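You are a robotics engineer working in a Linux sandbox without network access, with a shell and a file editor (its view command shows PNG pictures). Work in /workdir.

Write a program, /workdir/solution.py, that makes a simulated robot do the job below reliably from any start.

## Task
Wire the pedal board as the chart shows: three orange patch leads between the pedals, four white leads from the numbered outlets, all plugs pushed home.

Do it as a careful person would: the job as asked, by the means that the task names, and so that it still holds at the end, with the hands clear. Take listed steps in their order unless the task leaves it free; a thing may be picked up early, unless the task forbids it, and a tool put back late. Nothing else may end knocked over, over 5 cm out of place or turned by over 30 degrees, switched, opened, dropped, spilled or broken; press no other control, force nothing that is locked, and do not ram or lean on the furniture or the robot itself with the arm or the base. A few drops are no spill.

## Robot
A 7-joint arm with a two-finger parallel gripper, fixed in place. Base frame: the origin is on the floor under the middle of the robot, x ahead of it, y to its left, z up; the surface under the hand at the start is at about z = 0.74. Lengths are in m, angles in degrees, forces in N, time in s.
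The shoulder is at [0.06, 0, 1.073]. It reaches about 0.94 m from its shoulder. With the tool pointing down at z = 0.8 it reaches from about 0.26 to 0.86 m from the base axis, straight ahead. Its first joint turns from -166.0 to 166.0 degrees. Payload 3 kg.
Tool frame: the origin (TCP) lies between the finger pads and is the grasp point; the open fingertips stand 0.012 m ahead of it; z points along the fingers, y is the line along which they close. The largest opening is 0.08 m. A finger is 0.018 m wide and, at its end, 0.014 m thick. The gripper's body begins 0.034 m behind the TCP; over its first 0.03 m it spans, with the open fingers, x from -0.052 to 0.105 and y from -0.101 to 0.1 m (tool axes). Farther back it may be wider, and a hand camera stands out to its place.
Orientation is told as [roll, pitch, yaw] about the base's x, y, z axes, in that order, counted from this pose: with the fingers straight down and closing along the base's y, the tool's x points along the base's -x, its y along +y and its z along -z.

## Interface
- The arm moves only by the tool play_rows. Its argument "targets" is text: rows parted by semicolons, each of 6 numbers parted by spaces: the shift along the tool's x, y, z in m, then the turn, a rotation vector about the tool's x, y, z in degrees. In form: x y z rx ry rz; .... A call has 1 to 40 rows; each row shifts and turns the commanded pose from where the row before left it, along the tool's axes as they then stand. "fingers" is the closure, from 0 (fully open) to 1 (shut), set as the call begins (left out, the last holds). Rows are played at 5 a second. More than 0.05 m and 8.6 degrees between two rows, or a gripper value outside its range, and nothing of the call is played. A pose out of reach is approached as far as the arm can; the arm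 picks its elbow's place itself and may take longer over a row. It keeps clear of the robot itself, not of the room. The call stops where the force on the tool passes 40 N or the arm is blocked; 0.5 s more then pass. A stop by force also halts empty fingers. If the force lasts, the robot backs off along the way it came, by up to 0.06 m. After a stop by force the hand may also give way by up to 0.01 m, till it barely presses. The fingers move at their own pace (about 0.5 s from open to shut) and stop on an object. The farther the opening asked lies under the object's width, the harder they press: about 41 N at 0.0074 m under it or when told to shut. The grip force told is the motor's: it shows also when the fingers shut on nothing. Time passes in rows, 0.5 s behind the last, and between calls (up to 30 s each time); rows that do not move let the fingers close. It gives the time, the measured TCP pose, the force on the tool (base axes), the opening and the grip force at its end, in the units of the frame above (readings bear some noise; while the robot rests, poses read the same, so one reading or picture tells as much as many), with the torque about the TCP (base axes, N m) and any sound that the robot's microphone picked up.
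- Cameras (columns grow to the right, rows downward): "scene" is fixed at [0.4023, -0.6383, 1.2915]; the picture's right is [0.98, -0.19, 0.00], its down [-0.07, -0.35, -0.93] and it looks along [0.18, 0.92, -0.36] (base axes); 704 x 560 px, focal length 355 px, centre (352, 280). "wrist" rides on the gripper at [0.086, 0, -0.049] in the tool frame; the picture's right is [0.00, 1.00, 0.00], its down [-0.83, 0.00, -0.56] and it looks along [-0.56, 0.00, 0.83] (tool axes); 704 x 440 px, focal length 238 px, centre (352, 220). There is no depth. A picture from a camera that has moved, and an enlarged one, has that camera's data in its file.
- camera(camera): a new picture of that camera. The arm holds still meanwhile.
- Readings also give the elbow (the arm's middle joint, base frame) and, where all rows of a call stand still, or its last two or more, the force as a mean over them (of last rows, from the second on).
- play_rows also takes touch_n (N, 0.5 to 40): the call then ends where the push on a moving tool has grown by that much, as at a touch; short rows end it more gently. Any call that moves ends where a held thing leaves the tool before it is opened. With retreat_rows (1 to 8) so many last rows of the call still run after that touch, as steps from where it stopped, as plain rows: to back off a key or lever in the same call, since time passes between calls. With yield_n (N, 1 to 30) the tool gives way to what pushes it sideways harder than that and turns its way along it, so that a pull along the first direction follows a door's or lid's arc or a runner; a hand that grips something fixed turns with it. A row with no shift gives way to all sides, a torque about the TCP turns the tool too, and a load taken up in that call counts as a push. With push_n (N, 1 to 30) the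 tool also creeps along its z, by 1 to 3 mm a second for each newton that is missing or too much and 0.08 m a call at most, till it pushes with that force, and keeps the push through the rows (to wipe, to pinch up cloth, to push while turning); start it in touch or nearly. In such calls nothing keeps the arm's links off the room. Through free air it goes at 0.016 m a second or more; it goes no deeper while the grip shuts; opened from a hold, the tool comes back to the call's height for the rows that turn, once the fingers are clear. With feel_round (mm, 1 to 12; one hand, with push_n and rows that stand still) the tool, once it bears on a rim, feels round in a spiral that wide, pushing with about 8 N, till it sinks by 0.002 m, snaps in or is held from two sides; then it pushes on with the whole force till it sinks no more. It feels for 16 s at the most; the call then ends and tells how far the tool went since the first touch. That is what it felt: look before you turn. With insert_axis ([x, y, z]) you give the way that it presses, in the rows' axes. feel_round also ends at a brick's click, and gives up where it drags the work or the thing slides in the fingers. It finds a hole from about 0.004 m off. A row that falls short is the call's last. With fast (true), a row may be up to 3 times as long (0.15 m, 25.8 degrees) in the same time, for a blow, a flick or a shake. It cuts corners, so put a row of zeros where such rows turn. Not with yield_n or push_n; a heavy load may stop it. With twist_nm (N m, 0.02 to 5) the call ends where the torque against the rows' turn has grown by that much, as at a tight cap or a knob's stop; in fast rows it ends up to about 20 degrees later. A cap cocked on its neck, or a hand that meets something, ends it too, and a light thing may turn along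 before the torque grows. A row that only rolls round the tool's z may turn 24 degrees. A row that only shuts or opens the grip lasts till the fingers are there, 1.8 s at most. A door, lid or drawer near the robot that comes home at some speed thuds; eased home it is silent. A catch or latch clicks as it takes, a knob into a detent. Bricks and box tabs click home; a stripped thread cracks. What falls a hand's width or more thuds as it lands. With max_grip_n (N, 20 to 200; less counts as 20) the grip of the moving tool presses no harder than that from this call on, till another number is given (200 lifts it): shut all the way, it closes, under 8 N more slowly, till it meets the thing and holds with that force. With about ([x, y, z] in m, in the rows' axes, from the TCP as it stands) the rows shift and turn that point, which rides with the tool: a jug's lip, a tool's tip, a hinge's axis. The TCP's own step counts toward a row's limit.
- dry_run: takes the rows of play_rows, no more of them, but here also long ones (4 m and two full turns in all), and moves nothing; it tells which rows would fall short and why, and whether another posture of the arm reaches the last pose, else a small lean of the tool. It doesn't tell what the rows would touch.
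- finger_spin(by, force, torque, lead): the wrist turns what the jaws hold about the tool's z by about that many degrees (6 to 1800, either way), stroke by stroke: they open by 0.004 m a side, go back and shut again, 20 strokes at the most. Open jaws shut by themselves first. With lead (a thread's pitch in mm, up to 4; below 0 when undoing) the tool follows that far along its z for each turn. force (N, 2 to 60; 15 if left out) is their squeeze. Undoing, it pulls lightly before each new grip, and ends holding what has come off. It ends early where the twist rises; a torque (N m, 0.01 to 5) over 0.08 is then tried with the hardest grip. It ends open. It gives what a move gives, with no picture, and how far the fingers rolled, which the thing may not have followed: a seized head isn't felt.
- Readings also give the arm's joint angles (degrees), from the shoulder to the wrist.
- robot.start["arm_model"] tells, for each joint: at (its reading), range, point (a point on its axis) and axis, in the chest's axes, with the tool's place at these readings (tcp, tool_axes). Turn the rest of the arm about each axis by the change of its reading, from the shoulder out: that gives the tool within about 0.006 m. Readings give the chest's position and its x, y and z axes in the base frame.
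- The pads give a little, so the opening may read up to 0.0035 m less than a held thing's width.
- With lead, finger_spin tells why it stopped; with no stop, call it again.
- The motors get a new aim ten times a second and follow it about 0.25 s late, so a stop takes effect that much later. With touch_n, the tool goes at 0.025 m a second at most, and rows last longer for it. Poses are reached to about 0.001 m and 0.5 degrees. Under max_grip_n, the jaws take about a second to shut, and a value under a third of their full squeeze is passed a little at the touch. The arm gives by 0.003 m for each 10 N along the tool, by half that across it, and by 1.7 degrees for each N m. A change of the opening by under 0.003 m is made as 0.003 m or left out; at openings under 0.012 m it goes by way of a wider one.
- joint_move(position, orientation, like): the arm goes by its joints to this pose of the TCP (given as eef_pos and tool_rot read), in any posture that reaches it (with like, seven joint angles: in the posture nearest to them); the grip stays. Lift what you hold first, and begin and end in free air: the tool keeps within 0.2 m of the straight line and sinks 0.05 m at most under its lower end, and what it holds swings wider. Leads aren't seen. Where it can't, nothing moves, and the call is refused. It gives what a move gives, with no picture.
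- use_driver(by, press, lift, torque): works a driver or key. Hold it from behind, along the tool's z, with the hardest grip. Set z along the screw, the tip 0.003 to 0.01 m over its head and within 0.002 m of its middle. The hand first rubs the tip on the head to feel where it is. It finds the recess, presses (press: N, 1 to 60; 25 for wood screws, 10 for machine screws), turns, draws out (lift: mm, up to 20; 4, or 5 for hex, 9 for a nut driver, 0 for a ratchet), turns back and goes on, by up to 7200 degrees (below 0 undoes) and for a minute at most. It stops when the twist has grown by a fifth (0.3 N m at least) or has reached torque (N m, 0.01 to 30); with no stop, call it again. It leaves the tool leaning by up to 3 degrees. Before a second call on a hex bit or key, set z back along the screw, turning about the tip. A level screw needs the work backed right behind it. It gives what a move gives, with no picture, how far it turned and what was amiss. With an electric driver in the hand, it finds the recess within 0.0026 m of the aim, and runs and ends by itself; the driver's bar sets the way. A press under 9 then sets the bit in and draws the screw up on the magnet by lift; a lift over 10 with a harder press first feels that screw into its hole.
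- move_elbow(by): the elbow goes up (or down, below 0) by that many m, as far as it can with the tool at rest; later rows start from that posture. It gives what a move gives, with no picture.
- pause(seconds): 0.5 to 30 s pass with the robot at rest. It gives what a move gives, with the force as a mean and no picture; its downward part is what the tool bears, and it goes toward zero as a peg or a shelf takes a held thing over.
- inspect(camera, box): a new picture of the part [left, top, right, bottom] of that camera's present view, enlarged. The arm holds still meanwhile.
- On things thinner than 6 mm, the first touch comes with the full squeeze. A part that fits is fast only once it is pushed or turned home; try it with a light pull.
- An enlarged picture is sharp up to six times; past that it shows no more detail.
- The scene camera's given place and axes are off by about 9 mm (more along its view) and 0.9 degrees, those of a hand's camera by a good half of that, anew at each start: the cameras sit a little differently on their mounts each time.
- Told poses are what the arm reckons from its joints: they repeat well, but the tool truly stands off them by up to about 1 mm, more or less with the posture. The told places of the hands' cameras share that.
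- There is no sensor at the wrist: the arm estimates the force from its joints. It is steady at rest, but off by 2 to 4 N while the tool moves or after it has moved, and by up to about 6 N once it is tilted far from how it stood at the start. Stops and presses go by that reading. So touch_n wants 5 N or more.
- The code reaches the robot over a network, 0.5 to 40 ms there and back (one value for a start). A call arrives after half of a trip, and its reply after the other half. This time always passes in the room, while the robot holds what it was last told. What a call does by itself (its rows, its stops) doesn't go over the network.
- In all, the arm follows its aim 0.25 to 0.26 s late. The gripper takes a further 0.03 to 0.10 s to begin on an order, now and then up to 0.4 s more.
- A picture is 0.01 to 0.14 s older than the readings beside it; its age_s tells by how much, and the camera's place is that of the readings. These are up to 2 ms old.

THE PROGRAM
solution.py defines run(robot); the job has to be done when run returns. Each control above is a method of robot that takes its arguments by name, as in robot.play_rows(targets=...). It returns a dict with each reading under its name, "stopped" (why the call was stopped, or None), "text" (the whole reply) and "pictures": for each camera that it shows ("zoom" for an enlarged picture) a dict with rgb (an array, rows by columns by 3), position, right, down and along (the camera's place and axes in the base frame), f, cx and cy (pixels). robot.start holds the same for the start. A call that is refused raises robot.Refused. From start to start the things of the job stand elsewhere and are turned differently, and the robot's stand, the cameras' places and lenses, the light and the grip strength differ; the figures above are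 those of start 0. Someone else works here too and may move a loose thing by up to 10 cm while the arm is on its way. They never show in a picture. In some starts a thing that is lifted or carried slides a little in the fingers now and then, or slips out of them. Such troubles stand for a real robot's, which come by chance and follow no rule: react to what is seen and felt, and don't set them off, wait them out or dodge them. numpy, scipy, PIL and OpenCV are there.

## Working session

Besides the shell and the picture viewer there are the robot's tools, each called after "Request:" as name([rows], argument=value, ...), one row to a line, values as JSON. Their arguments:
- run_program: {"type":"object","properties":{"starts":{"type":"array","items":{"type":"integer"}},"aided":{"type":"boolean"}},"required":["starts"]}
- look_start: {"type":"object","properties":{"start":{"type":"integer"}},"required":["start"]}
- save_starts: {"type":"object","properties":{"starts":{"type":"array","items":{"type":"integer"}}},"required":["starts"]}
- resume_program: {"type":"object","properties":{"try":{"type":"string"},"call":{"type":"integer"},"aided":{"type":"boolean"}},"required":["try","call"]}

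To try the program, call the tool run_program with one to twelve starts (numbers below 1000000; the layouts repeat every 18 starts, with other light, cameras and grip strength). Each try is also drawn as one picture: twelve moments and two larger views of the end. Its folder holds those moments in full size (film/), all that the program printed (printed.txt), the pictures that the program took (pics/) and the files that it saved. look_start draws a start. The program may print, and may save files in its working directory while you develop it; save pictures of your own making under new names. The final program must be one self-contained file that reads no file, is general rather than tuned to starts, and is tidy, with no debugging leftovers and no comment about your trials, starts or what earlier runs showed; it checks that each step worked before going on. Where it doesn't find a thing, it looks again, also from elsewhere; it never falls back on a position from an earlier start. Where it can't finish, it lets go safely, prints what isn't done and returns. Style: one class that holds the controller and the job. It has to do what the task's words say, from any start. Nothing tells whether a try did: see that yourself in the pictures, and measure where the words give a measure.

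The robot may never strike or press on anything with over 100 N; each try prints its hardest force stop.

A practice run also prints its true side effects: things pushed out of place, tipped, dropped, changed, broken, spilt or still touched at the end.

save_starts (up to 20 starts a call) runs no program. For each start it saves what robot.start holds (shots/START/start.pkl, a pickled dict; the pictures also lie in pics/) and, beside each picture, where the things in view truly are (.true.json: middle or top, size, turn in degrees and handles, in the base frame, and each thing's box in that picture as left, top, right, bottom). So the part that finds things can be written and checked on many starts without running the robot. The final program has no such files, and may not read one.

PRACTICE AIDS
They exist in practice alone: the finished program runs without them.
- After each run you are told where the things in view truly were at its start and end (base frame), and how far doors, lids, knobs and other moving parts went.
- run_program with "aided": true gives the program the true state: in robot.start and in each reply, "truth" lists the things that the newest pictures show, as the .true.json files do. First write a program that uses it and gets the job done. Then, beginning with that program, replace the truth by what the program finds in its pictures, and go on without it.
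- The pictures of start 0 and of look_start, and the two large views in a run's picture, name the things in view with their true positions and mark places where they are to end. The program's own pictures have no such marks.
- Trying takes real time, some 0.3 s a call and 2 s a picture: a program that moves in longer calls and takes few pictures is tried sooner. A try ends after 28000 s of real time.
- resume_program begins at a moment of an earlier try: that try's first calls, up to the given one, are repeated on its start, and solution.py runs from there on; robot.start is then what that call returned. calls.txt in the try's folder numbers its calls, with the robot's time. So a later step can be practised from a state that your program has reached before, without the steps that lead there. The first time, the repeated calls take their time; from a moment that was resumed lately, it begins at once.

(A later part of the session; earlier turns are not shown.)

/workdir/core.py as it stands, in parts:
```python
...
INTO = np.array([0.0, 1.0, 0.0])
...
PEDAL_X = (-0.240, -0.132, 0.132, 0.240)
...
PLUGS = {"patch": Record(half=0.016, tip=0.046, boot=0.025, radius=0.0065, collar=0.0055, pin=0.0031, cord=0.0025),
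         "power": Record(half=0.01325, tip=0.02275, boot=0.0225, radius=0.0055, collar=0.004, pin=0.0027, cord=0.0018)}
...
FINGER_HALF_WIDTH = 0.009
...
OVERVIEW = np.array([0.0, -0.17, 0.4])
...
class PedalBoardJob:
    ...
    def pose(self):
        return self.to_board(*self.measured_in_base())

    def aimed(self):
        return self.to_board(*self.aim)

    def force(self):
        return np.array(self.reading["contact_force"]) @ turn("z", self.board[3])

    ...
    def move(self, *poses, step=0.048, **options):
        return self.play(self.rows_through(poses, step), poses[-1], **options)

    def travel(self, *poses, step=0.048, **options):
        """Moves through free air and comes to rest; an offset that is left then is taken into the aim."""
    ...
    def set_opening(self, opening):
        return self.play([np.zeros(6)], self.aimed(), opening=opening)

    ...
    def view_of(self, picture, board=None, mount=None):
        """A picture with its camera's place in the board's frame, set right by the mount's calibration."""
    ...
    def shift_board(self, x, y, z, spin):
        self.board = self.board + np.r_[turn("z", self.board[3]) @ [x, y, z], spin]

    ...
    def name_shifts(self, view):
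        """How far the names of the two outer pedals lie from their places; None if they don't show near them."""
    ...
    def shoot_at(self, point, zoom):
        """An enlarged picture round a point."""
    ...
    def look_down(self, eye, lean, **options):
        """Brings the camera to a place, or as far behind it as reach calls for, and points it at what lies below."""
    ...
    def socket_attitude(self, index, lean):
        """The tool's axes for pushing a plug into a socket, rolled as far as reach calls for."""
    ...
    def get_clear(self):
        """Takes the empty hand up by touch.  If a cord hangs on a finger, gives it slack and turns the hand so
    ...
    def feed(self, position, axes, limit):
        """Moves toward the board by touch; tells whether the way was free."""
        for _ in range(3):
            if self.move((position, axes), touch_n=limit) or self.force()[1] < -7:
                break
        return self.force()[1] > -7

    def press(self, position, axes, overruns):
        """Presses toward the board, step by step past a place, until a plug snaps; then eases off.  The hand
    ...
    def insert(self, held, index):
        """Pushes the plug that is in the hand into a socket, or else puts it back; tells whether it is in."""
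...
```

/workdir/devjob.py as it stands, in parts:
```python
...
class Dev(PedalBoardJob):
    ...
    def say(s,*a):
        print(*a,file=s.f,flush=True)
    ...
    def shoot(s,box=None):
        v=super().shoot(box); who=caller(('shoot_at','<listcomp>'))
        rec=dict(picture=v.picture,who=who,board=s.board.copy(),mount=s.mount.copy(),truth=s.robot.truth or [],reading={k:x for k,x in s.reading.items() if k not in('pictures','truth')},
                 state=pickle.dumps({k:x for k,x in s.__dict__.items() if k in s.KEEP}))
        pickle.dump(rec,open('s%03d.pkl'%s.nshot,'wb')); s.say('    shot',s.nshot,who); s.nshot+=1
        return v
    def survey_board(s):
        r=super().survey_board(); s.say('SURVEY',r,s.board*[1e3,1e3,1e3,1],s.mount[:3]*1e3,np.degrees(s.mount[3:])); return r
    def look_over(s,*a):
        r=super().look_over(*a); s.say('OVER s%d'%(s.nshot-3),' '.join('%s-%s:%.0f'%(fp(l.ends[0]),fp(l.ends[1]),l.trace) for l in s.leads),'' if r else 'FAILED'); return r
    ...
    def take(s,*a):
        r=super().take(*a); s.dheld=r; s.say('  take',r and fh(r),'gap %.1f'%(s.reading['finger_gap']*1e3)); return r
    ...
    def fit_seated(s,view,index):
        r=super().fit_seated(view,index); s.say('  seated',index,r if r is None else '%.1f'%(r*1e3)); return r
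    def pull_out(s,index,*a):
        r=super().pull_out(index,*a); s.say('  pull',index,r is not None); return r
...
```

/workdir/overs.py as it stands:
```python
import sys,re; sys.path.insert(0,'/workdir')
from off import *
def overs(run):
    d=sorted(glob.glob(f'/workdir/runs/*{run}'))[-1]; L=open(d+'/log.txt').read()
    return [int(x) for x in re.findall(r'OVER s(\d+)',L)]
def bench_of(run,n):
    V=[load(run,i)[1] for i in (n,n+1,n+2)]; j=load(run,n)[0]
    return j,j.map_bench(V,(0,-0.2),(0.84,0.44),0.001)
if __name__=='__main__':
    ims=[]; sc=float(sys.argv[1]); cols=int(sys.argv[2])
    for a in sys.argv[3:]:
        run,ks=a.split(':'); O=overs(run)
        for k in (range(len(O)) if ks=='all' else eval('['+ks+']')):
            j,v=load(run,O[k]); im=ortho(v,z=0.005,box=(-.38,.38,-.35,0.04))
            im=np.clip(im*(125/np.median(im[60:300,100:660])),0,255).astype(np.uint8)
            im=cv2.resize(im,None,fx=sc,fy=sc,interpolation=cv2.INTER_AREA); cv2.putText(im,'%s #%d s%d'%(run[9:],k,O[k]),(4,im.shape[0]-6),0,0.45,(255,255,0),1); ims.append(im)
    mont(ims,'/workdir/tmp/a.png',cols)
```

View /workdir/tmp/a.png

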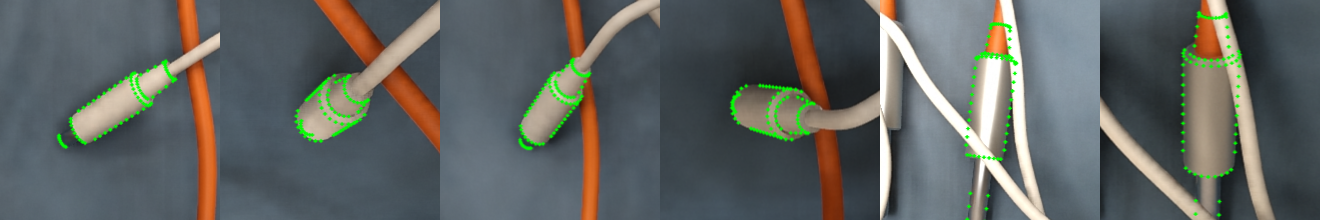

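```bash
cd /workdir && cat > exp1.py <<'E'
from devjob import *
class Exp(Dev):
    variant='A'
    def push_in(s,held,index,socket):
        shape=PLUGS[held.kind]; pin=shape.tip-shape.half
        axes=s.socket_attitude(index,held.lean); mouth=socket-shape.tip*INTO-axes@held.at; s.snapped=False
        if s.feed(mouth-0.004*INTO,axes,8):
            mouth=mouth-0.7*(s.pose()[0]-s.aimed()[0])*[1,0,1]
            s.feed(mouth+(0.004+0.3*pin)*INTO,axes,11)
        if s.pose()[0][1]<mouth[1]+0.002: return False
        s.press(mouth+pin*INTO,axes,(-0.003,))
        s.set_opening(2*shape.radius+0.005)
        behind=socket-2*shape.half*INTO-axes@[-FINGER_HALF_WIDTH,0,0.007]; behind[1]-=0.005*max(axes[1,2],0)
        s.travel((behind-0.008*INTO,axes))
        out=s.fit_seated(s.shoot_at(socket-0.015*INTO,3.2),index)
        if out is None: return True
        s.move((behind-(socket[1]+out+0.004)*INTO,axes)); s.set_opening(0.0035)
        v=s.variant; F=[]; p=behind.copy(); p[2]+={'C':0.002,'D':-0.003}.get(v,0)
        def note(): F.append('%.1f:%d,%d,%d'%((s.pose()[0][1]-behind[1])*1e3,*s.force()))
        if not s.snapped:
            if v in 'ABCD':
                for o in np.arange(0.0,0.0151,0.0015):
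                    if v!='A': p[0]=s.pose()[0][0]
                    s.move((p+o*INTO,axes),touch_n=38); note()
                    if s.snapped: break
            if v=='E':
                for o in (0.001,0.003,0.005,0.007,0.009,0.011):
                    p[0]=s.pose()[0][0]; c=p+o*INTO
                    s.move((c,axes),*[(c+0.002*np.array([np.cos(a),0,np.sin(a)]),axes) for a in np.arange(0,6.3,np.pi/2)],(c,axes)); note()
                    if s.snapped: break
            if v in 'FG':
                for o in (0.003,0.005,0.007,0.009,0.011):
                    p[0]=s.pose()[0][0]
                    s.move((p-(0.012 if v=='F' else 0.022)*INTO,axes)); s.move((p+o*INTO,axes)); note()
                    if s.snapped: break
        s.say('EXP',v,'lean %.0f out %.1f'%(held.lean,(out+socket[1])*1e3),'SNAP' if s.snapped else 'no',' '.join(F))
        s.move((np.array([p[0],s.pose()[0][1]-0.0005,behind[2]]),axes)); s.set_opening(2*shape.radius+0.005)
        s.filled.add(index); return True
    def follow_board(s,picture):
        for _ in range(2):
            sh=s.name_shifts(s.view_of(picture))
            if sh is None: return super().follow_board(picture)
            s.say('SHIFT',(sh*1e3).round(1).tolist())
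            if np.abs(sh).max()>0.001: s.shift_board(*sh.mean(0),0,np.degrees((sh[1,1]-sh[0,1])/(2*PEDAL_X[3])))
        return True
    def wire_board(s):
        s.survey_board(); s.wires=[(2,3),(5,10),(12,13),(1,7),(4,6),(8,14),(9,11)]
        s.look_over(); index=2
        plug=min((e for l in s.leads for e in l.ends if e.kind=='patch' and e.match>0.6),key=lambda e:e.at[0])
        for k in range(3):
            s.attempts['take',index]=k+1
            held=s.take(plug,index)
            if held is not None: break
        for v in 'ABGECDFAGB':
            s.variant=v
            if held is None or not s.insert(held,index): return 'lost'
            if time.time()-s.t0>3300: break
            s.get_clear(); s.look_down(OVERVIEW,-22); s.follow_board(s.shoot().picture)
            held=s.pull_out(index,0.0)
        return 'exp'
E
cat > solution.py <<'E'
import sys,os; sys.path.insert(0,'/workdir')
from exp1 import *
core.MAX_SETBACKS=14
def run(robot):
    n=int(os.getcwd().split('start')[-1])
    (Exp if n<84 else Dev)(robot).run()
E
python3 -c "
import solution" && FRESH=1 python3 tmp/plan2.py 0.66 3 017_start77:0,8 017_start79:0,8 017_start80:10
```

```text
77 #0 take pa(-168,-117,6.5|-4 m0.91)>3 0.0 cpu 7.7 9.8
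77 #8 tug pa(116,-188,6.5|-9 m0.75)>10 5.5 cpu 5.3 31.8
79 #0 take po(66,-89,5.5|-25 m1.00)>11 0.0 cpu 5.0 7.4
79 #8 take po(-227,-67,5.5|5 m0.97)>7 2.1 cpu 3.9 3.1
80 #10 tug po(-216,-148,5.5|11 m0.99)>6 5.5 cpu 2.5 0.8
```

Request:
run_program(starts=[77,80,75,84,85,86,87,88,89,90,91,92])

```text
start 77: the program ran to its end; ended at 162 s after 153 calls; force stops 4, the hardest at 40 N; side effects: none; picture: runs/018_start77/film.png
truly, at the start (base frame, m): power lead middle [0.106, 0.61, 0.742]; power plug middle [0.192, 0.685, 0.745], turned 120.0 degrees; power plug middle [0.214, 0.649, 0.745], turned 120.0 degrees; patch lead middle [0.201, 0.569, 0.743]; patch plug middle [0.28, 0.664, 0.746], turned 130.0 degrees; patch plug middle [0.307, 0.632, 0.746], turned 130.0 degrees; power lead middle [0.298, 0.534, 0.742]; power plug middle [0.36, 0.63, 0.745], turned 136.0 degrees; power plug middle [0.39, 0.601, 0.745], turned 136.0 degrees; patch lead middle [0.313, 0.447, 0.743]; patch plug middle [0.386, 0.547, 0.746], turned 134.0 degrees; patch plug middle [0.415, 0.517, 0.746], turned 134.0 degrees; power lead middle [0.538, 0.33, 0.744]; power plug middle [0.545, 0.441, 0.745], turned 161.0 degrees; power plug middle [0.589, 0.435, 0.745], turned 164.0 degrees; patch lead middle [0.345, 0.328, 0.743]
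truly, at the end (base frame, m): power lead middle [0.107, 0.61, 0.742]; power plug middle [0.191, 0.686, 0.745], turned 117.0 degrees; power plug middle [0.216, 0.647, 0.745], turned 122.0 degrees; patch lead middle [0.149, 0.52, 0.743]; patch plug middle [0.164, 0.643, 0.747], turned 154.0 degrees; patch plug middle [0.264, 0.597, 0.746], turned 132.0 degrees; power lead middle [0.298, 0.535, 0.742]; power plug middle [0.36, 0.63, 0.745], turned 136.0 degrees; power plug middle [0.39, 0.601, 0.745], turned 136.0 degrees; patch lead middle [0.313, 0.447, 0.743]; patch plug middle [0.386, 0.547, 0.746], turned 134.0 degrees; patch plug middle [0.415, 0.517, 0.746], turned 134.0 degrees; power lead middle [0.538, 0.33, 0.744]; power plug middle [0.545, 0.441, 0.745], turned 161.0 degrees; power plug middle [0.589, 0.435, 0.745], turned 164.0 degrees; patch lead middle [0.345, 0.328, 0.743]
Not done: lost. home 0 traced 0 setbacks 0

start 80: the program ran to its end; ended at 138 s after 130 calls; force stops 0; side effects: none; picture: runs/018_start80/film.png
truly, at the start (base frame, m): power lead middle [0.035, 0.504, 0.742]; patch lead middle [0.059, 0.462, 0.745]; patch plug middle [0.155, 0.538, 0.746], turned 121.0 degrees; patch plug middle [0.174, 0.505, 0.746], turned 119.0 degrees; power lead middle [0.237, 0.415, 0.742]; patch lead middle [0.203, 0.333, 0.744]; patch plug middle [0.288, 0.423, 0.746], turned 130.0 degrees; patch plug middle [0.312, 0.391, 0.746], turned 127.0 degrees; power lead middle [0.3, 0.345, 0.742]; power plug middle [0.385, 0.425, 0.745], turned 115.0 degrees; power plug middle [0.403, 0.387, 0.745], turned 115.0 degrees; patch lead middle [0.382, 0.228, 0.743]; patch plug middle [0.444, 0.335, 0.746], turned 140.0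 degrees; patch plug middle [0.477, 0.308, 0.746], turned 140.0 degrees; power lead middle [0.421, 0.177, 0.742]; power plug middle [0.489, 0.269, 0.745], turned 133.0 degrees
truly, at the end (base frame, m): power lead middle [0.035, 0.504, 0.742]; power plug middle [0.089, 0.605, 0.745], turned 142.0 degrees; power plug middle [0.122, 0.579, 0.745], turned 141.0 degrees; patch lead middle [0.079, 0.523, 0.745]; patch plug middle [0.167, 0.624, 0.746], turned 124.0 degrees; patch plug middle [0.214, 0.495, 0.746], turned 89.0 degrees; power lead middle [0.237, 0.415, 0.742]; power plug middle [0.275, 0.522, 0.745], turned 150.0 degrees; power plug middle [0.311, 0.502, 0.745], turned 150.0 degrees; patch lead middle [0.203, 0.333, 0.744]; patch plug middle [0.288, 0.423, 0.746], turned 130.0 degrees; patch plug middle [0.312, 0.391, 0.746], turned 127.0 degrees; power lead middle [0.3, 0.345, 0.742]; power plug middle [0.385, 0.425, 0.745], turned 115.0 degrees; power plug middle [0.403, 0.387, 0.745], turned 115.0 degrees; patch lead middle [0.382, 0.228, 0.743]
Not done: lost. home 0 traced 0 setbacks 0

start 75: the program ran to its end; ended at 332 s after 316 calls; force stops 0; side effects: none; picture: runs/018_start75/film.png
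truly, at the start (base frame, m): power lead middle [0.085, 0.568, 0.742]; patch lead middle [0.173, 0.522, 0.743]; patch plug middle [0.251, 0.618, 0.746], turned 131.0 degrees; patch plug middle [0.279, 0.586, 0.746], turned 131.0 degrees; power lead middle [0.227, 0.457, 0.742]; power plug middle [0.29, 0.553, 0.745], turned 136.0 degrees; power plug middle [0.32, 0.523, 0.745], turned 136.0 degrees; patch lead middle [0.294, 0.348, 0.745]; patch plug middle [0.324, 0.466, 0.746], turned 157.0 degrees; patch plug middle [0.357, 0.455, 0.747], turned 155.0 degrees; power lead middle [0.34, 0.355, 0.742]; power plug middle [0.424, 0.435, 0.745], turned 124.0 degrees; power plug middle [0.443, 0.398, 0.745], turned 125.0 degrees; patch lead middle [0.37, 0.223, 0.743]; patch plug middle [0.434, 0.329, 0.746], turned 139.0 degrees; patch plug middle [0.466, 0.301, 0.746], turned 139.0 degrees
truly, at the end (base frame, m): power lead middle [0.085, 0.568, 0.742]; power plug middle [0.131, 0.673, 0.745], turned 146.0 degrees; power plug middle [0.165, 0.649, 0.745], turned 146.0 degrees; patch lead middle [0.181, 0.545, 0.743]; patch plug middle [0.262, 0.642, 0.746], turned 130.0 degrees; patch plug middle [0.303, 0.581, 0.746], turned 115.0 degrees; power lead middle [0.227, 0.457, 0.742]; power plug middle [0.29, 0.552, 0.745], turned 136.0 degrees; power plug middle [0.32, 0.523, 0.745], turned 136.0 degrees; patch lead middle [0.294, 0.348, 0.745]; patch plug middle [0.324, 0.466, 0.746], turned 157.0 degrees; patch plug middle [0.357, 0.455, 0.747], turned 155.0 degrees; power lead middle [0.34, 0.355, 0.742]; power plug middle [0.424, 0.435, 0.745], turned 124.0 degrees; power plug middle [0.443, 0.398, 0.745], turned 125.0 degrees; patch lead middle [0.37, 0.223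, 0.743]
Not done: exp. home 0 traced 0 setbacks 0

start 84: the program ran to its end; ended at 578 s after 409 calls; force stops 0; side effects: none; picture: runs/018_start84/film.png
truly, at the start (base frame, m): power lead middle [0.172, 0.682, 0.742]; power plug middle [0.267, 0.746, 0.745], turned 113.0 degrees; power plug middle [0.283, 0.707, 0.745], turned 113.0 degrees; patch lead middle [0.188, 0.508, 0.743]; patch plug middle [0.248, 0.616, 0.746], turned 141.0 degrees; patch plug middle [0.281, 0.589, 0.746], turned 141.0 degrees; power lead middle [0.32, 0.471, 0.742]; power plug middle [0.335, 0.584, 0.745], turned 162.0 degrees; power plug middle [0.374, 0.571, 0.745], turned 161.0 degrees; patch lead middle [0.367, 0.462, 0.745]; patch plug middle [0.441, 0.563, 0.746], turned 138.0 degrees; patch plug middle [0.465, 0.531, 0.746], turned 136.0 degrees; power lead middle [0.411, 0.402, 0.742]; power plug middle [0.475, 0.497, 0.745], turned 135.0 degrees; power plug middle [0.505, 0.467, 0.745], turned 135.0 degrees; patch lead middle [0.486, 0.322, 0.743]
truly, at the end (base frame, m): power lead middle [0.339, 0.633, 0.768]; power plug middle [0.33, 0.779, 0.784], turned 135.0 degrees; power plug middle [0.486, 0.62, 0.784], turned 134.0 degrees; patch lead middle [0.287, 0.662, 0.765]; patch plug middle [0.358, 0.761, 0.784], turned 134.0 degrees; patch plug middle [0.386, 0.73, 0.784], turned 135.0 degrees; power lead middle [0.358, 0.595, 0.761]; power plug middle [0.405, 0.702, 0.784], turned 135.0 degrees; power plug middle [0.462, 0.644, 0.784], turned 134.0 degrees; patch lead middle [0.426, 0.536, 0.766]; patch plug middle [0.434, 0.684, 0.784], turned 135.0 degrees; patch plug middle [0.572, 0.542, 0.784], turned 134.0 degrees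; power lead middle [0.482, 0.468, 0.763]; power plug middle [0.533, 0.571, 0.784], turned 135.0 degrees; power plug middle [0.59, 0.514, 0.784], turned 134.0 degrees; patch lead middle [0.547, 0.398, 0.764]
All plugs are home. home 14 traced 7 setbacks 2

start 85: the program ran to its end; ended at 797 s after 526 calls; force stops 0; side effects: none; picture: runs/018_start85/film.png
truly, at the start (base frame, m): power lead middle [0.076, 0.593, 0.742]; patch lead middle [0.109, 0.484, 0.745]; patch plug middle [0.155, 0.6, 0.746], turned 150.0 degrees; patch plug middle [0.189, 0.575, 0.746], turned 147.0 degrees; power lead middle [0.166, 0.482, 0.742]; patch lead middle [0.247, 0.421, 0.743]; patch plug middle [0.304, 0.53, 0.746], turned 143.0 degrees; patch plug middle [0.337, 0.504, 0.746], turned 143.0 degrees; power lead middle [0.283, 0.36, 0.742]; power plug middle [0.342, 0.458, 0.745], turned 138.0 degrees; power plug middle [0.373, 0.43, 0.745], turned 138.0 degrees; patch lead middle [0.375, 0.281, 0.743]; patch plug middle [0.421, 0.396, 0.746], turned 148.0 degrees; patch plug middle [0.457, 0.374, 0.746], turned 148.0 degrees; power lead middle [0.399, 0.195, 0.742]; power plug middle [0.452, 0.296, 0.745], turned 142.0 degrees
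truly, at the end (base frame, m): power lead middle [0.227, 0.565, 0.768]; power plug middle [0.221, 0.713, 0.784], turned 133.0 degrees; power plug middle [0.371, 0.549, 0.784], turned 132.0 degrees; patch lead middle [0.17, 0.61, 0.768]; patch plug middle [0.248, 0.693, 0.784], turned 132.0 degrees; patch plug middle [0.276, 0.662, 0.784], turned 133.0 degrees; power lead middle [0.239, 0.531, 0.761]; power plug middle [0.294, 0.633, 0.784], turned 133.0 degrees; power plug middle [0.348, 0.573, 0.784], turned 132.0 degrees; patch lead middle [0.308, 0.467, 0.765]; patch plug middle [0.321, 0.613, 0.784], turned 133.0 degrees; patch plug middle [0.454, 0.468, 0.784], turned 132.0 degrees; power lead middle [0.401, 0.374, 0.766]; power plug middle [0.394, 0.523, 0.784], turned 134.0 degrees; power plug middle [0.545, 0.359, 0.784], turned 132.0 degrees; patch lead middle [0.422, 0.328, 0.762]
All plugs are home. home 14 traced 7 setbacks 3

start 86: the program ran to its end; ended at 996 s after 654 calls; force stops 0; side effects: none; picture: runs/018_start86/film.png
truly, at the start (base frame, m): power lead middle [0.076, 0.646, 0.742]; power plug middle [0.128, 0.753, 0.745], turned 150.0 degrees; power plug middle [0.153, 0.722, 0.745], turned 145.0 degrees; patch lead middle [0.145, 0.618, 0.743]; patch plug middle [0.212, 0.72, 0.746], turned 139.0 degrees; patch plug middle [0.242, 0.695, 0.746], turned 137.0 degrees; power lead middle [0.222, 0.598, 0.742]; power plug middle [0.296, 0.685, 0.745], turned 129.0 degrees; power plug middle [0.322, 0.653, 0.745], turned 129.0 degrees; patch lead middle [0.264, 0.529, 0.743]; patch plug middle [0.349, 0.618, 0.746], turned 127.0 degrees; patch plug middle [0.375, 0.584, 0.746], turned 127.0 degrees;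 power lead middle [0.29, 0.45, 0.742]; power plug middle [0.372, 0.53, 0.745], turned 123.0 degrees; power plug middle [0.395, 0.495, 0.745], turned 123.0 degrees; patch lead middle [0.361, 0.38, 0.743]
truly, at the end (base frame, m): power lead middle [0.312, 0.519, 0.756]; power plug middle [0.179, 0.494, 0.746], turned -137.0 degrees; power plug middle [0.386, 0.666, 0.784], turned 134.0 degrees; patch lead middle [0.189, 0.71, 0.765]; patch plug middle [0.26, 0.809, 0.784], turned 134.0 degrees; patch plug middle [0.289, 0.778, 0.784], turned 134.0 degrees; power lead middle [0.255, 0.645, 0.762]; power plug middle [0.306, 0.749, 0.784], turned 134.0 degrees; power plug middle [0.363, 0.691, 0.784], turned 134.0 degrees; patch lead middle [0.326, 0.584, 0.765]; patch plug middle [0.335, 0.73, 0.784], turned 134.0 degrees; patch plug middle [0.472, 0.588, 0.784], turned 133.0 degrees; power lead middle [0.387, 0.508, 0.762]; power plug middle [0.433, 0.616, 0.784], turned 134.0 degrees; power plug middle [0.489, 0.559, 0.784], turned 134.0 degrees; patch lead middle [0.447, 0.441, 0.765]
Not done: too many attempts failed. home 13 traced 6 setbacks 14

start 87: the program ran to its end; ended at 30 s after 29 calls; force stops 0; side effects: none; picture: runs/018_start87/film.png
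truly, at the start (base frame, m): power lead middle [0.07, 0.658, 0.742]; patch lead middle [0.029, 0.522, 0.743]; patch plug middle [0.115, 0.61, 0.746], turned 126.0 degrees; patch plug middle [0.14, 0.577, 0.746], turned 126.0 degrees; power lead middle [0.203, 0.563, 0.742]; patch lead middle [0.174, 0.449, 0.744]; patch plug middle [0.256, 0.542, 0.747], turned 129.0 degrees; patch plug middle [0.282, 0.508, 0.746], turned 129.0 degrees; power lead middle [0.284, 0.464, 0.742]; power plug middle [0.376, 0.528, 0.745], turned 130.0 degrees; patch lead middle [0.32, 0.314, 0.744]; patch plug middle [0.377, 0.423, 0.746], turned 143.0 degrees; patch plug middle [0.411, 0.398, 0.747], turned 142.0 degrees; power lead middle [0.412, 0.339, 0.742]; power plug middle [0.516, 0.387, 0.745], turned 104.0 degrees; power plug middle [0.526, 0.347, 0.745], turned 104.0 degrees
truly, at the end (base frame, m): power lead middle [0.07, 0.658, 0.742]; power plug middle [0.126, 0.757, 0.745], turned 140.0 degrees; power plug middle [0.158, 0.73, 0.745], turned 140.0 degrees; patch lead middle [0.029, 0.522, 0.743]; patch plug middle [0.115, 0.61, 0.746], turned 126.0 degrees; patch plug middle [0.14, 0.577, 0.746], turned 126.0 degrees; power lead middle [0.203, 0.563, 0.742]; power plug middle [0.209, 0.677, 0.745], turned 166.0 degrees; power plug middle [0.25, 0.667, 0.745], turned 166.0 degrees; patch lead middle [0.174, 0.449, 0.744]; patch plug middle [0.256, 0.542, 0.747], turned 129.0 degrees; patch plug middle [0.282, 0.508, 0.746], turned 129.0 degrees; power lead middle [0.284, 0.464, 0.742]; power plug middle [0.349, 0.56, 0.745], turned 130.0 degrees; power plug middle [0.376, 0.528, 0.745], turned 130.0 degrees; patch lead middle [0.32, 0.314, 0.744]
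Not done: the chart could not be read. home 0 traced 0 setbacks 0

start 88: the program ran to its end; ended at 592 s after 449 calls; force stops 0; side effects: none; picture: runs/018_start88/film.png
truly, at the start (base frame, m): power lead middle [0.084, 0.624, 0.742]; power plug middle [0.136, 0.725, 0.745], turned 142.0 degrees; power plug middle [0.169, 0.699, 0.745], turned 142.0 degrees; patch lead middle [0.122, 0.541, 0.743]; patch plug middle [0.18, 0.649, 0.746], turned 142.0 degrees; patch plug middle [0.213, 0.624, 0.746], turned 142.0 degrees; power lead middle [0.144, 0.463, 0.742]; power plug middle [0.201, 0.562, 0.745], turned 139.0 degrees; power plug middle [0.232, 0.535, 0.745], turned 139.0 degrees; patch lead middle [0.244, 0.413, 0.743]; patch plug middle [0.302, 0.522, 0.746], turned 142.0 degrees; patch plug middle [0.335, 0.496, 0.746], turned 142.0 degrees; power lead middle [0.316, 0.343, 0.742]; power plug middle [0.352, 0.451, 0.745], turned 151.0 degrees; power plug middle [0.389, 0.43, 0.745], turned 151.0 degrees; patch lead middle [0.36, 0.262, 0.743]
truly, at the end (base frame, m): power lead middle [0.211, 0.59, 0.77]; power plug middle [0.353, 0.573, 0.784], turned 135.0 degrees; power plug middle [0.194, 0.729, 0.784], turned 136.0 degrees; patch lead middle [0.192, 0.594, 0.765]; patch plug middle [0.222, 0.71, 0.784], turned 136.0 degrees; patch plug middle [0.253, 0.682, 0.784], turned 136.0 degrees; power lead middle [0.225, 0.545, 0.764]; power plug middle [0.27, 0.653, 0.784], turned 136.0 degrees; power plug middle [0.328, 0.596, 0.784], turned 136.0 degrees; patch lead middle [0.295, 0.488, 0.765]; patch plug middle [0.3, 0.635, 0.784], turned 136.0 degrees; patch plug middle [0.44, 0.497, 0.784], turned 135.0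 degrees; power lead middle [0.351, 0.42, 0.762]; power plug middle [0.401, 0.524, 0.784], turned 136.0 degrees; power plug middle [0.458, 0.468, 0.784], turned 135.0 degrees; patch lead middle [0.413, 0.36, 0.764]
All plugs are home. home 14 traced 7 setbacks 2

start 89: the program ran to its end; ended at 32 s after 29 calls; force stops 0; side effects: none; picture: runs/018_start89/film.png
truly, at the start (base frame, m): power lead middle [0.17, 0.595, 0.742]; power plug middle [0.264, 0.66, 0.745], turned 114.0 degrees; power plug middle [0.281, 0.622, 0.745], turned 114.0 degrees; patch lead middle [0.278, 0.514, 0.743]; patch plug middle [0.36, 0.607, 0.746], turned 130.0 degrees; patch plug middle [0.386, 0.574, 0.746], turned 128.0 degrees; power lead middle [0.356, 0.495, 0.742]; power plug middle [0.447, 0.565, 0.745], turned 117.0 degrees; power plug middle [0.465, 0.527, 0.745], turned 115.0 degrees; patch lead middle [0.416, 0.362, 0.743]; patch plug middle [0.479, 0.468, 0.746], turned 140.0 degrees; patch plug middle [0.511, 0.441, 0.746], turned 140.0 degrees; power lead middle [0.508, 0.346, 0.742]; power plug middle [0.601, 0.412, 0.745], turned 114.0 degrees; power plug middle [0.619, 0.374, 0.745], turned 114.0 degrees; patch lead middle [0.434, 0.246, 0.743]
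truly, at the end (base frame, m): power lead middle [0.17, 0.595, 0.742]; power plug middle [0.264, 0.66, 0.745], turned 114.0 degrees; power plug middle [0.281, 0.622, 0.745], turned 114.0 degrees; patch lead middle [0.278, 0.514, 0.743]; patch plug middle [0.36, 0.607, 0.746], turned 130.0 degrees; patch plug middle [0.386, 0.574, 0.746], turned 128.0 degrees; power lead middle [0.356, 0.495, 0.742]; power plug middle [0.447, 0.565, 0.745], turned 117.0 degrees; power plug middle [0.465, 0.527, 0.745], turned 115.0 degrees; patch lead middle [0.416, 0.362, 0.743]; patch plug middle [0.479, 0.468, 0.746], turned 140.0 degrees; patch plug middle [0.511, 0.441, 0.746], turned 140.0 degrees; power lead middle [0.508, 0.346, 0.742]; power plug middle [0.601, 0.412, 0.745], turned 114.0 degrees; power plug middle [0.619, 0.374, 0.745], turned 114.0 degrees; patch lead middle [0.434, 0.246, 0.743]
Not done: the chart could not be read. home 0 traced 0 setbacks 0

start 90: the program ran to its end; ended at 664 s after 462 calls; force stops 0; side effects: none; picture: runs/018_start90/film.png
truly, at the start (base frame, m): power lead middle [0.075, 0.468, 0.742]; power plug middle [0.14, 0.562, 0.745], turned 135.0 degrees; power plug middle [0.169, 0.532, 0.745], turned 135.0 degrees; patch lead middle [0.136, 0.497, 0.744]; patch plug middle [0.216, 0.591, 0.746], turned 131.0 degrees; patch plug middle [0.242, 0.56, 0.746], turned 129.0 degrees; power lead middle [0.201, 0.424, 0.742]; power plug middle [0.269, 0.52, 0.745], turned 142.0 degrees; power plug middle [0.287, 0.49, 0.745], turned 136.0 degrees; patch lead middle [0.269, 0.395, 0.743]; patch plug middle [0.353, 0.485, 0.746], turned 128.0 degrees; patch plug middle [0.379, 0.452, 0.746], turned 126.0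 degrees; power lead middle [0.34, 0.313, 0.742]; power plug middle [0.405, 0.407, 0.745], turned 134.0 degrees; power plug middle [0.435, 0.377, 0.745], turned 134.0 degrees; patch lead middle [0.431, 0.245, 0.743]
truly, at the end (base frame, m): power lead middle [0.292, 0.479, 0.769]; power plug middle [0.331, 0.592, 0.784], turned 139.0 degrees; power plug middle [0.392, 0.538, 0.784], turned 139.0 degrees; patch lead middle [0.219, 0.541, 0.765]; patch plug middle [0.279, 0.646, 0.784], turned 139.0 degrees; patch plug middle [0.311, 0.618, 0.784], turned 139.0 degrees; power lead middle [0.272, 0.516, 0.772]; power plug middle [0.25, 0.662, 0.784], turned 139.0 degrees; power plug middle [0.418, 0.516, 0.784], turned 138.0 degrees; patch lead middle [0.364, 0.429, 0.764]; patch plug middle [0.361, 0.575, 0.784], turned 140.0 degrees; patch plug middle [0.51, 0.445, 0.784], turned 139.0 degrees; power lead middle [0.425, 0.366, 0.76]; power plug middle [0.469, 0.471, 0.784], turned 139.0 degrees; power plug middle [0.53, 0.418, 0.784], turned 139.0 degrees; patch lead middle [0.476, 0.332, 0.768]
All plugs are home. home 14 traced 7 setbacks 3

start 91: the program ran to its end; ended at 595 s after 441 calls; force stops 0; side effects: none; picture: runs/018_start91/film.png
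truly, at the start (base frame, m): power lead middle [-0.024, 0.652, 0.742]; power plug middle [0.049, 0.74, 0.745], turned 130.0 degrees; power plug middle [0.076, 0.708, 0.745], turned 130.0 degrees; patch lead middle [0.094, 0.557, 0.743]; patch plug middle [0.152, 0.666, 0.746], turned 143.0 degrees; patch plug middle [0.185, 0.64, 0.746], turned 143.0 degrees; power lead middle [0.148, 0.524, 0.742]; power plug middle [0.212, 0.618, 0.745], turned 135.0 degrees; power plug middle [0.242, 0.588, 0.745], turned 135.0 degrees; patch lead middle [0.201, 0.46, 0.743]; patch plug middle [0.265, 0.566, 0.746], turned 139.0 degrees; patch plug middle [0.297, 0.539, 0.746], turned 139.0 degrees; power lead middle [0.255, 0.385, 0.742]; power plug middle [0.32, 0.479, 0.745], turned 134.0 degrees; power plug middle [0.35, 0.449, 0.745], turned 134.0 degrees; patch lead middle [0.321, 0.324, 0.743]
truly, at the end (base frame, m): power lead middle [0.179, 0.643, 0.768]; power plug middle [0.176, 0.791, 0.784], turned 131.0 degrees; power plug middle [0.323, 0.623, 0.784], turned 131.0 degrees; patch lead middle [0.125, 0.678, 0.766]; patch plug middle [0.203, 0.77, 0.784], turned 131.0 degrees; patch plug middle [0.23, 0.738, 0.784], turned 131.0 degrees; power lead middle [0.188, 0.611, 0.762]; power plug middle [0.247, 0.709, 0.784], turned 131.0 degrees; power plug middle [0.3, 0.648, 0.784], turned 131.0 degrees; patch lead middle [0.257, 0.544, 0.764]; patch plug middle [0.274, 0.688, 0.784], turned 132.0 degrees; patch plug middle [0.404, 0.54, 0.784], turned 131.0 degrees; power lead middle [0.346, 0.45, 0.768]; power plug middle [0.345, 0.596, 0.784], turned 132.0 degrees; power plug middle [0.491, 0.429, 0.784], turned 130.0 degrees; patch lead middle [0.371, 0.396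, 0.764]
All plugs are home. home 14 traced 7 setbacks 0

start 92: the program ran to its end; ended at 1049 s after 706 calls; force stops 3, the hardest at 42 N; side effects: none; picture: runs/018_start92/film.png
truly, at the start (base frame, m): power lead middle [0.061, 0.696, 0.742]; power plug middle [0.124, 0.791, 0.745], turned 136.0 degrees; power plug middle [0.154, 0.762, 0.745], turned 136.0 degrees; patch lead middle [0.12, 0.558, 0.743]; patch plug middle [0.153, 0.677, 0.746], turned 155.0 degrees; patch plug middle [0.191, 0.658, 0.746], turned 155.0 degrees; power lead middle [0.194, 0.554, 0.742]; power plug middle [0.248, 0.655, 0.745], turned 141.0 degrees; power plug middle [0.28, 0.628, 0.745], turned 141.0 degrees; patch lead middle [0.211, 0.478, 0.743]; patch plug middle [0.28, 0.58, 0.746], turned 136.0 degrees; patch plug middle [0.311, 0.551, 0.746], turned 136.0 degrees; power lead middle [0.309, 0.432, 0.742]; power plug middle [0.381, 0.521, 0.745], turned 130.0 degrees; power plug middle [0.408, 0.489, 0.745], turned 130.0 degrees; patch lead middle [0.337, 0.36, 0.743]
truly, at the end (base frame, m): power lead middle [0.247, 0.609, 0.764]; power plug middle [0.291, 0.719, 0.784], turned 137.0 degrees; power plug middle [0.349, 0.663, 0.783], turned 138.0 degrees; patch lead middle [0.174, 0.673, 0.765]; patch plug middle [0.24, 0.774, 0.784], turned 138.0 degrees; patch plug middle [0.271, 0.747, 0.784], turned 138.0 degrees; power lead middle [0.256, 0.674, 0.778]; power plug middle [0.211, 0.792, 0.784], turned 138.0 degrees; power plug middle [0.376, 0.641, 0.784], turned 138.0 degrees; patch lead middle [0.319, 0.556, 0.764]; patch plug middle [0.32, 0.702, 0.784], turned 138.0 degrees; patch plug middle [0.465, 0.568, 0.784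], turned 137.0 degrees; power lead middle [0.381, 0.488, 0.762]; power plug middle [0.425, 0.595, 0.784], turned 137.0 degrees; power plug middle [0.485, 0.54, 0.784], turned 137.0 degrees; patch lead middle [0.447, 0.424, 0.764]
Not done: too many attempts failed. home 13 traced 7 setbacks 14
```

```bash
cd /workdir && grep -h 'EXP\|SHIFT' runs/018_start75/log.txt | cut -c1-220; for s in 77 80; do echo == $s; grep 'EXP\|SHIFT\|pull\|sight \|lined\|seated' runs/018_start$s/log.txt | grep -v '\[pull_out\|shot' | cut -c1-200; done; python3 tmp/brief.py '018_start8[4-9]' ; python3 tmp/brief.py '018_start9*'; grep 'CHART\|SURVEY' runs/018_start8[79]/log.txt | cut -c1-200
```

```text
SHIFT [[-0.3, 0.3], [-0.0, 0.7]]
SHIFT [[-0.3, 0.3], [-0.0, 0.7]]
EXP A lean -1 out 4.9 SNAP -4.8:1,-14,2 -4.7:1,-17,5 -3.9:2,-18,5 -1.4:1,-17,4
SHIFT [[-0.2, 0.4], [0.0, 0.2]]
SHIFT [[-0.2, 0.4], [0.0, 0.2]]
EXP B lean -0 out 6.8 SNAP -4.5:0,-11,1 -3.6:1,-14,2
SHIFT [[-0.0, 0.3], [0.1, 0.2]]
SHIFT [[-0.0, 0.3], [0.1, 0.2]]
EXP G lean -0 out 4.9 SNAP -5.1:3,-23,4
SHIFT [[0.2, 2.0], [0.1, 0.1]]
SHIFT [[-0.0, 0.0], [-0.2, -0.0]]
EXP E lean 0 out 8.1 SNAP -1.2:0,-7,0
SHIFT [[-0.2, -2.5], [-0.2, 0.4]]
SHIFT [[0.1, -0.0], [0.1, -0.0]]
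EXP C lean -1 out 5.8 SNAP -4.2:0,-9,0
SHIFT [[0.2, 0.4], [0.1, 0.0]]
SHIFT [[0.2, 0.4], [0.1, 0.0]]
EXP D lean -1 out 6.8 SNAP -5.0:1,-14,4 -4.7:4,-17,5 -3.4:4,-18,5 -1.7:4,-17,5 -0.1:4,-18,5 -0.0:5,-23,7 2.1:5,-20,6
SHIFT [[-0.0, 0.1], [0.1, -0.5]]
SHIFT [[-0.0, 0.1], [0.1, -0.5]]
EXP F lean -0 out 6.1 SNAP -1.1:0,-11,1
SHIFT [[0.2, 0.8], [0.3, -0.4]]
SHIFT [[0.2, 0.8], [0.3, -0.4]]
EXP A lean -1 out 6.6 SNAP -3.5:0,-11,0 -1.9:0,-10,0
SHIFT [[0.5, 0.5], [0.4, -0.5]]
SHIFT [[0.5, 0.5], [0.4, -0.5]]
EXP G lean -0 out 5.6 SNAP -5.2:1,-23,4
SHIFT [[0.2, 3.5], [0.1, -0.5]]
SHIFT [[-0.2, 0.0], [-0.2, 0.0]]
EXP B lean 0 out 6.4 SNAP -4.7:2,-13,2 -4.1:4,-16,2
SHIFT [[-0.3, -0.1], [-0.1, -0.1]]
SHIFT [[-0.3, -0.1], [-0.1, -0.1]]
== 77
SHIFT [[-0.3, 0.1], [-0.2, -0.1]]
SHIFT [[-0.3, 0.1], [-0.2, -0.1]]
  sight held(-1.6,0.6,6.5 lean -0.2 m0.74) [0.0, -0.1, 0.0]
  sight held(-1.2,0.6,6.4 lean -0.1 m0.76) None
  lined ('held(-1.4,0.6,6.4 lean -0.2 m0.74)', [0.0, -0.1, 0.0])
  seated 2 11.1
EXP A lean -0 out 11.0 SNAP -6.7:3,-23,5 -4.7:3,-20,5 -4.7:3,-23,7 -1.2:1,-22,4 -1.0:1,-25,6 0.3:2,-25,7 2.0:3,-25,7 3.4:3,-25,6
SHIFT [[-0.8, 4.7], [-1.1, -1.4]]
SHIFT [[-0.2, 0.1], [-0.4, 0.0]]
  pull 2 True
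  sight held(-1.6,0.6,7.1 lean -0.9 m0.70) [0.7, -3.7, 0.0]
  sight held(-1.7,0.5,7.1 lean -0.9 m0.72) None
  lined ('held(-1.6,0.5,7.1 lean -0.9 m0.70)', [0.7, -3.7, 0.0])
  seated 2 14.1
EXP B lean -1 out 10.4 no -8.3:5,-24,6 -6.6:7,-23,7 -4.9:6,-24,8 -3.1:6,-23,6 -1.9:6,-22,7 0.6:6,-22,7 1.8:6,-22,7 2.8:8,-24,8 5.0:6,-22,7 6.1:7,-24,7 9.9:4,-16,6
SHIFT [[-2.5, 12.1], [-2.6, -2.9]]
SHIFT [[-0.8, 0.2], [-0.7, 0.0]]
  pull 2 True
  sight held(2.5,0.5,6.6 lean 1.8 m0.65) None
  sight held(2.6,0.6,6.7 lean 1.8 m0.66) None
  sight held(2.7,0.6,6.9 lean 1.8 m0.67) None
  sight held(2.6,0.6,6.6 lean 1.9 m0.70) [1.8, -10.3, 0.0]
  lined ('held(2.6,0.6,6.8 lean 1.8 m0.67)', [1.8, -10.3, 0.0])
  seated 2 20.6
EXP G lean 2 out 10.3 no -3.0:-2,-13,2 -11.7:0,-2,2 -9.8:0,-3,3 -7.3:0,0,3 -13.7:2,0,4
SHIFT [[-1.0, -0.9], [-0.9, 0.4]]
SHIFT [[-0.0, -0.0], [0.1, -0.0]]
  pull 2 True
  sight held(5.7,0.7,5.7 lean 10.2 m0.29) [-0.2, -0.2, 0.0]
  sight held(8.0,0.8,4.6 lean 11.1 m0.33) [0.4, -3.0, 0.0]
  sight held(12.6,1.0,4.4 lean 2.3 m0.37) [0.3, -1.3, 0.0]
  lined None
== 80
SHIFT [[0.1, -0.5], [0.2, -0.5]]
SHIFT [[0.1, -0.5], [0.2, -0.5]]
  sight held(-2.1,0.2,6.7 lean -0.6 m0.74) [-0.2, -0.0, 0.0]
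  sight held(-1.9,0.3,6.5 lean -0.6 m0.78) [-0.4, -1.0, 0.0]
  lined ('held(-2.0,0.2,6.6 lean -0.6 m0.74)', [-0.4, -1.0, 0.0])
  seated 2 10.8
EXP A lean -1 out 9.8 SNAP -9.3:7,-24,7 -7.5:5,-24,6 -5.1:6,-22,5 -3.6:6,-23,5 -1.5:5,-22,5 -1.3:5,-25,5 1.1:5,-20,6 1.2:5,-24,7 2.7:5,-24,7
SHIFT [[-0.3, 2.7], [-0.7, -1.1]]
SHIFT [[0.1, 0.0], [-0.4, -0.0]]
  pull 2 True
  sight held(-0.6,-0.1,6.9 lean -1.0 m0.73) [-0.3, 1.0, 0.0]
  sight held(-0.8,0.1,6.9 lean -0.9 m0.79) [-0.6, -0.9, 0.0]
  lined ('held(-0.7,-0.0,6.9 lean -1.0 m0.73)', [-0.6, -0.9, 0.0])
  seated 2 9.1
EXP B lean -1 out 8.2 SNAP -7.9:6,-20,4 -5.4:5,-17,3 -5.3:7,-22,5 -3.1:5,-20,4 -0.7:7,-21,4 -0.7:9,-24,5 1.3:8,-21,5
SHIFT [[0.3, 0.4], [-0.2, -0.8]]
SHIFT [[0.3, 0.4], [-0.2, -0.8]]
  pull 2 True
  sight held(-2.8,-0.1,6.2 lean -0.8 m0.71) [0.6, -3.4, 0.0]
  sight held(-2.1,-0.1,5.4 lean -0.4 m0.75) [0.5, -4.5, 0.0]
  lined ('held(-2.4,-0.1,5.8 lean -0.6 m0.71)', [0.5, -4.5, 0.0])
  seated 2 13.2
EXP G lean -1 out 8.7 SNAP -5.6:5,-22,4
SHIFT [[0.1, -1.6], [-0.1, 0.2]]
SHIFT [[0.2, -0.0], [-0.0, 0.0]]
  pull 2 True
  lined None
84 #0:12 #1:13 #2:9 #3:11 #4:6 #5:4 #6:10e #7:5 #8:14 #9:8 #12:1 #13:7 #14:3 #15:2 SEATST DONE14
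85 #0:8 #1:14 #2:9 #3:13 #4:12 #5tug11(7) #6:11 #7:10h #8:5h #9:4 #10:6 #11:3h #12tug2(7)T #13tug2(9)HHH #14:2h #15:7 #16:1 SEATST DONE14
86 #0:13 #1:12 #2:3 #3:2 #4:9 #5:11e #6:6 #7:4 #8:10e #9:5 #10:8e #11:14 #12tug7(5) #13tug7(7) #14:7 #15:1(6)dX #16tug1(7) #17:1(6)dX #18tug1(9) #19:1(6)dX #20:1(10)dX #21tug1(11) #22:1(6)dX #23:1(10)dX #24tug1(13) #25:1(6)dX #26:1(10)dX DONE13
87 
88 #0:12 #1tug13(7)T #2:13h #3:9 #4:11 #5:14 #6:1(4) #7:2LTdX #8:2h #9:3 #10:4 #11:6(5) #12:10 #13:5 #14:7 #15:8(6) SEATST DONE14
89 
90 #0:3 #1:2 #2:13h #3:12LdX #4:12 #5:14e #6:9 #7:11 #8:5h #9:10 #10:7 #11:1 #12:8 #14tug6(5) #15:6 #16:4 SEATST DONE14
91 #0:13h #1:12 #2:2h #3:3h #4:6 #5:4 #6:5h #7:10 #8:8(4) #9:14 #10:9 #11:11 #12:7 #13:1 SEATST DONE14
92 #0:7 #1:1 #2:12 #3:13 #4:2h #5:3 #6:11 #7:9 #8:5 #9:10h #10:6hhS BOARD SEATS pull6F #12:14 #13:8 #15:4 SEATS pull6F SEATS pull6F SEATS pull6F SEATS pull6F SEATS pull6F SEATS pull6F SEATS pull6F SEATS pull6F SEATS pull6F SEATS pull6F SEATS pull6F SEATS pull6F DONE13
runs/018_start87/log.txt:SURVEY True [370.75 615.01 739.61 314.56] [  0.69   1.09 -10.15] [ 0.01  0.17 -0.03]
runs/018_start87/log.txt:CHART s6 None
runs/018_start87/log.txt:CHART s7 None
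runs/018_start87/log.txt:CHART s8 None
runs/018_start87/log.txt:CHART s9 None
runs/018_start87/log.txt:CHART s10 None
runs/018_start89/log.txt:SURVEY True [571.21 539.65 739.92 312.06] [-1.37  1.17  1.23] [-0.13  0.77  0.29]
runs/018_start89/log.txt:CHART s6 None
runs/018_start89/log.txt:CHART s7 None
runs/018_start89/log.txt:CHART s8 None
runs/018_start89/log.txt:CHART s9 None
runs/018_start89/log.txt:CHART s10 None
```

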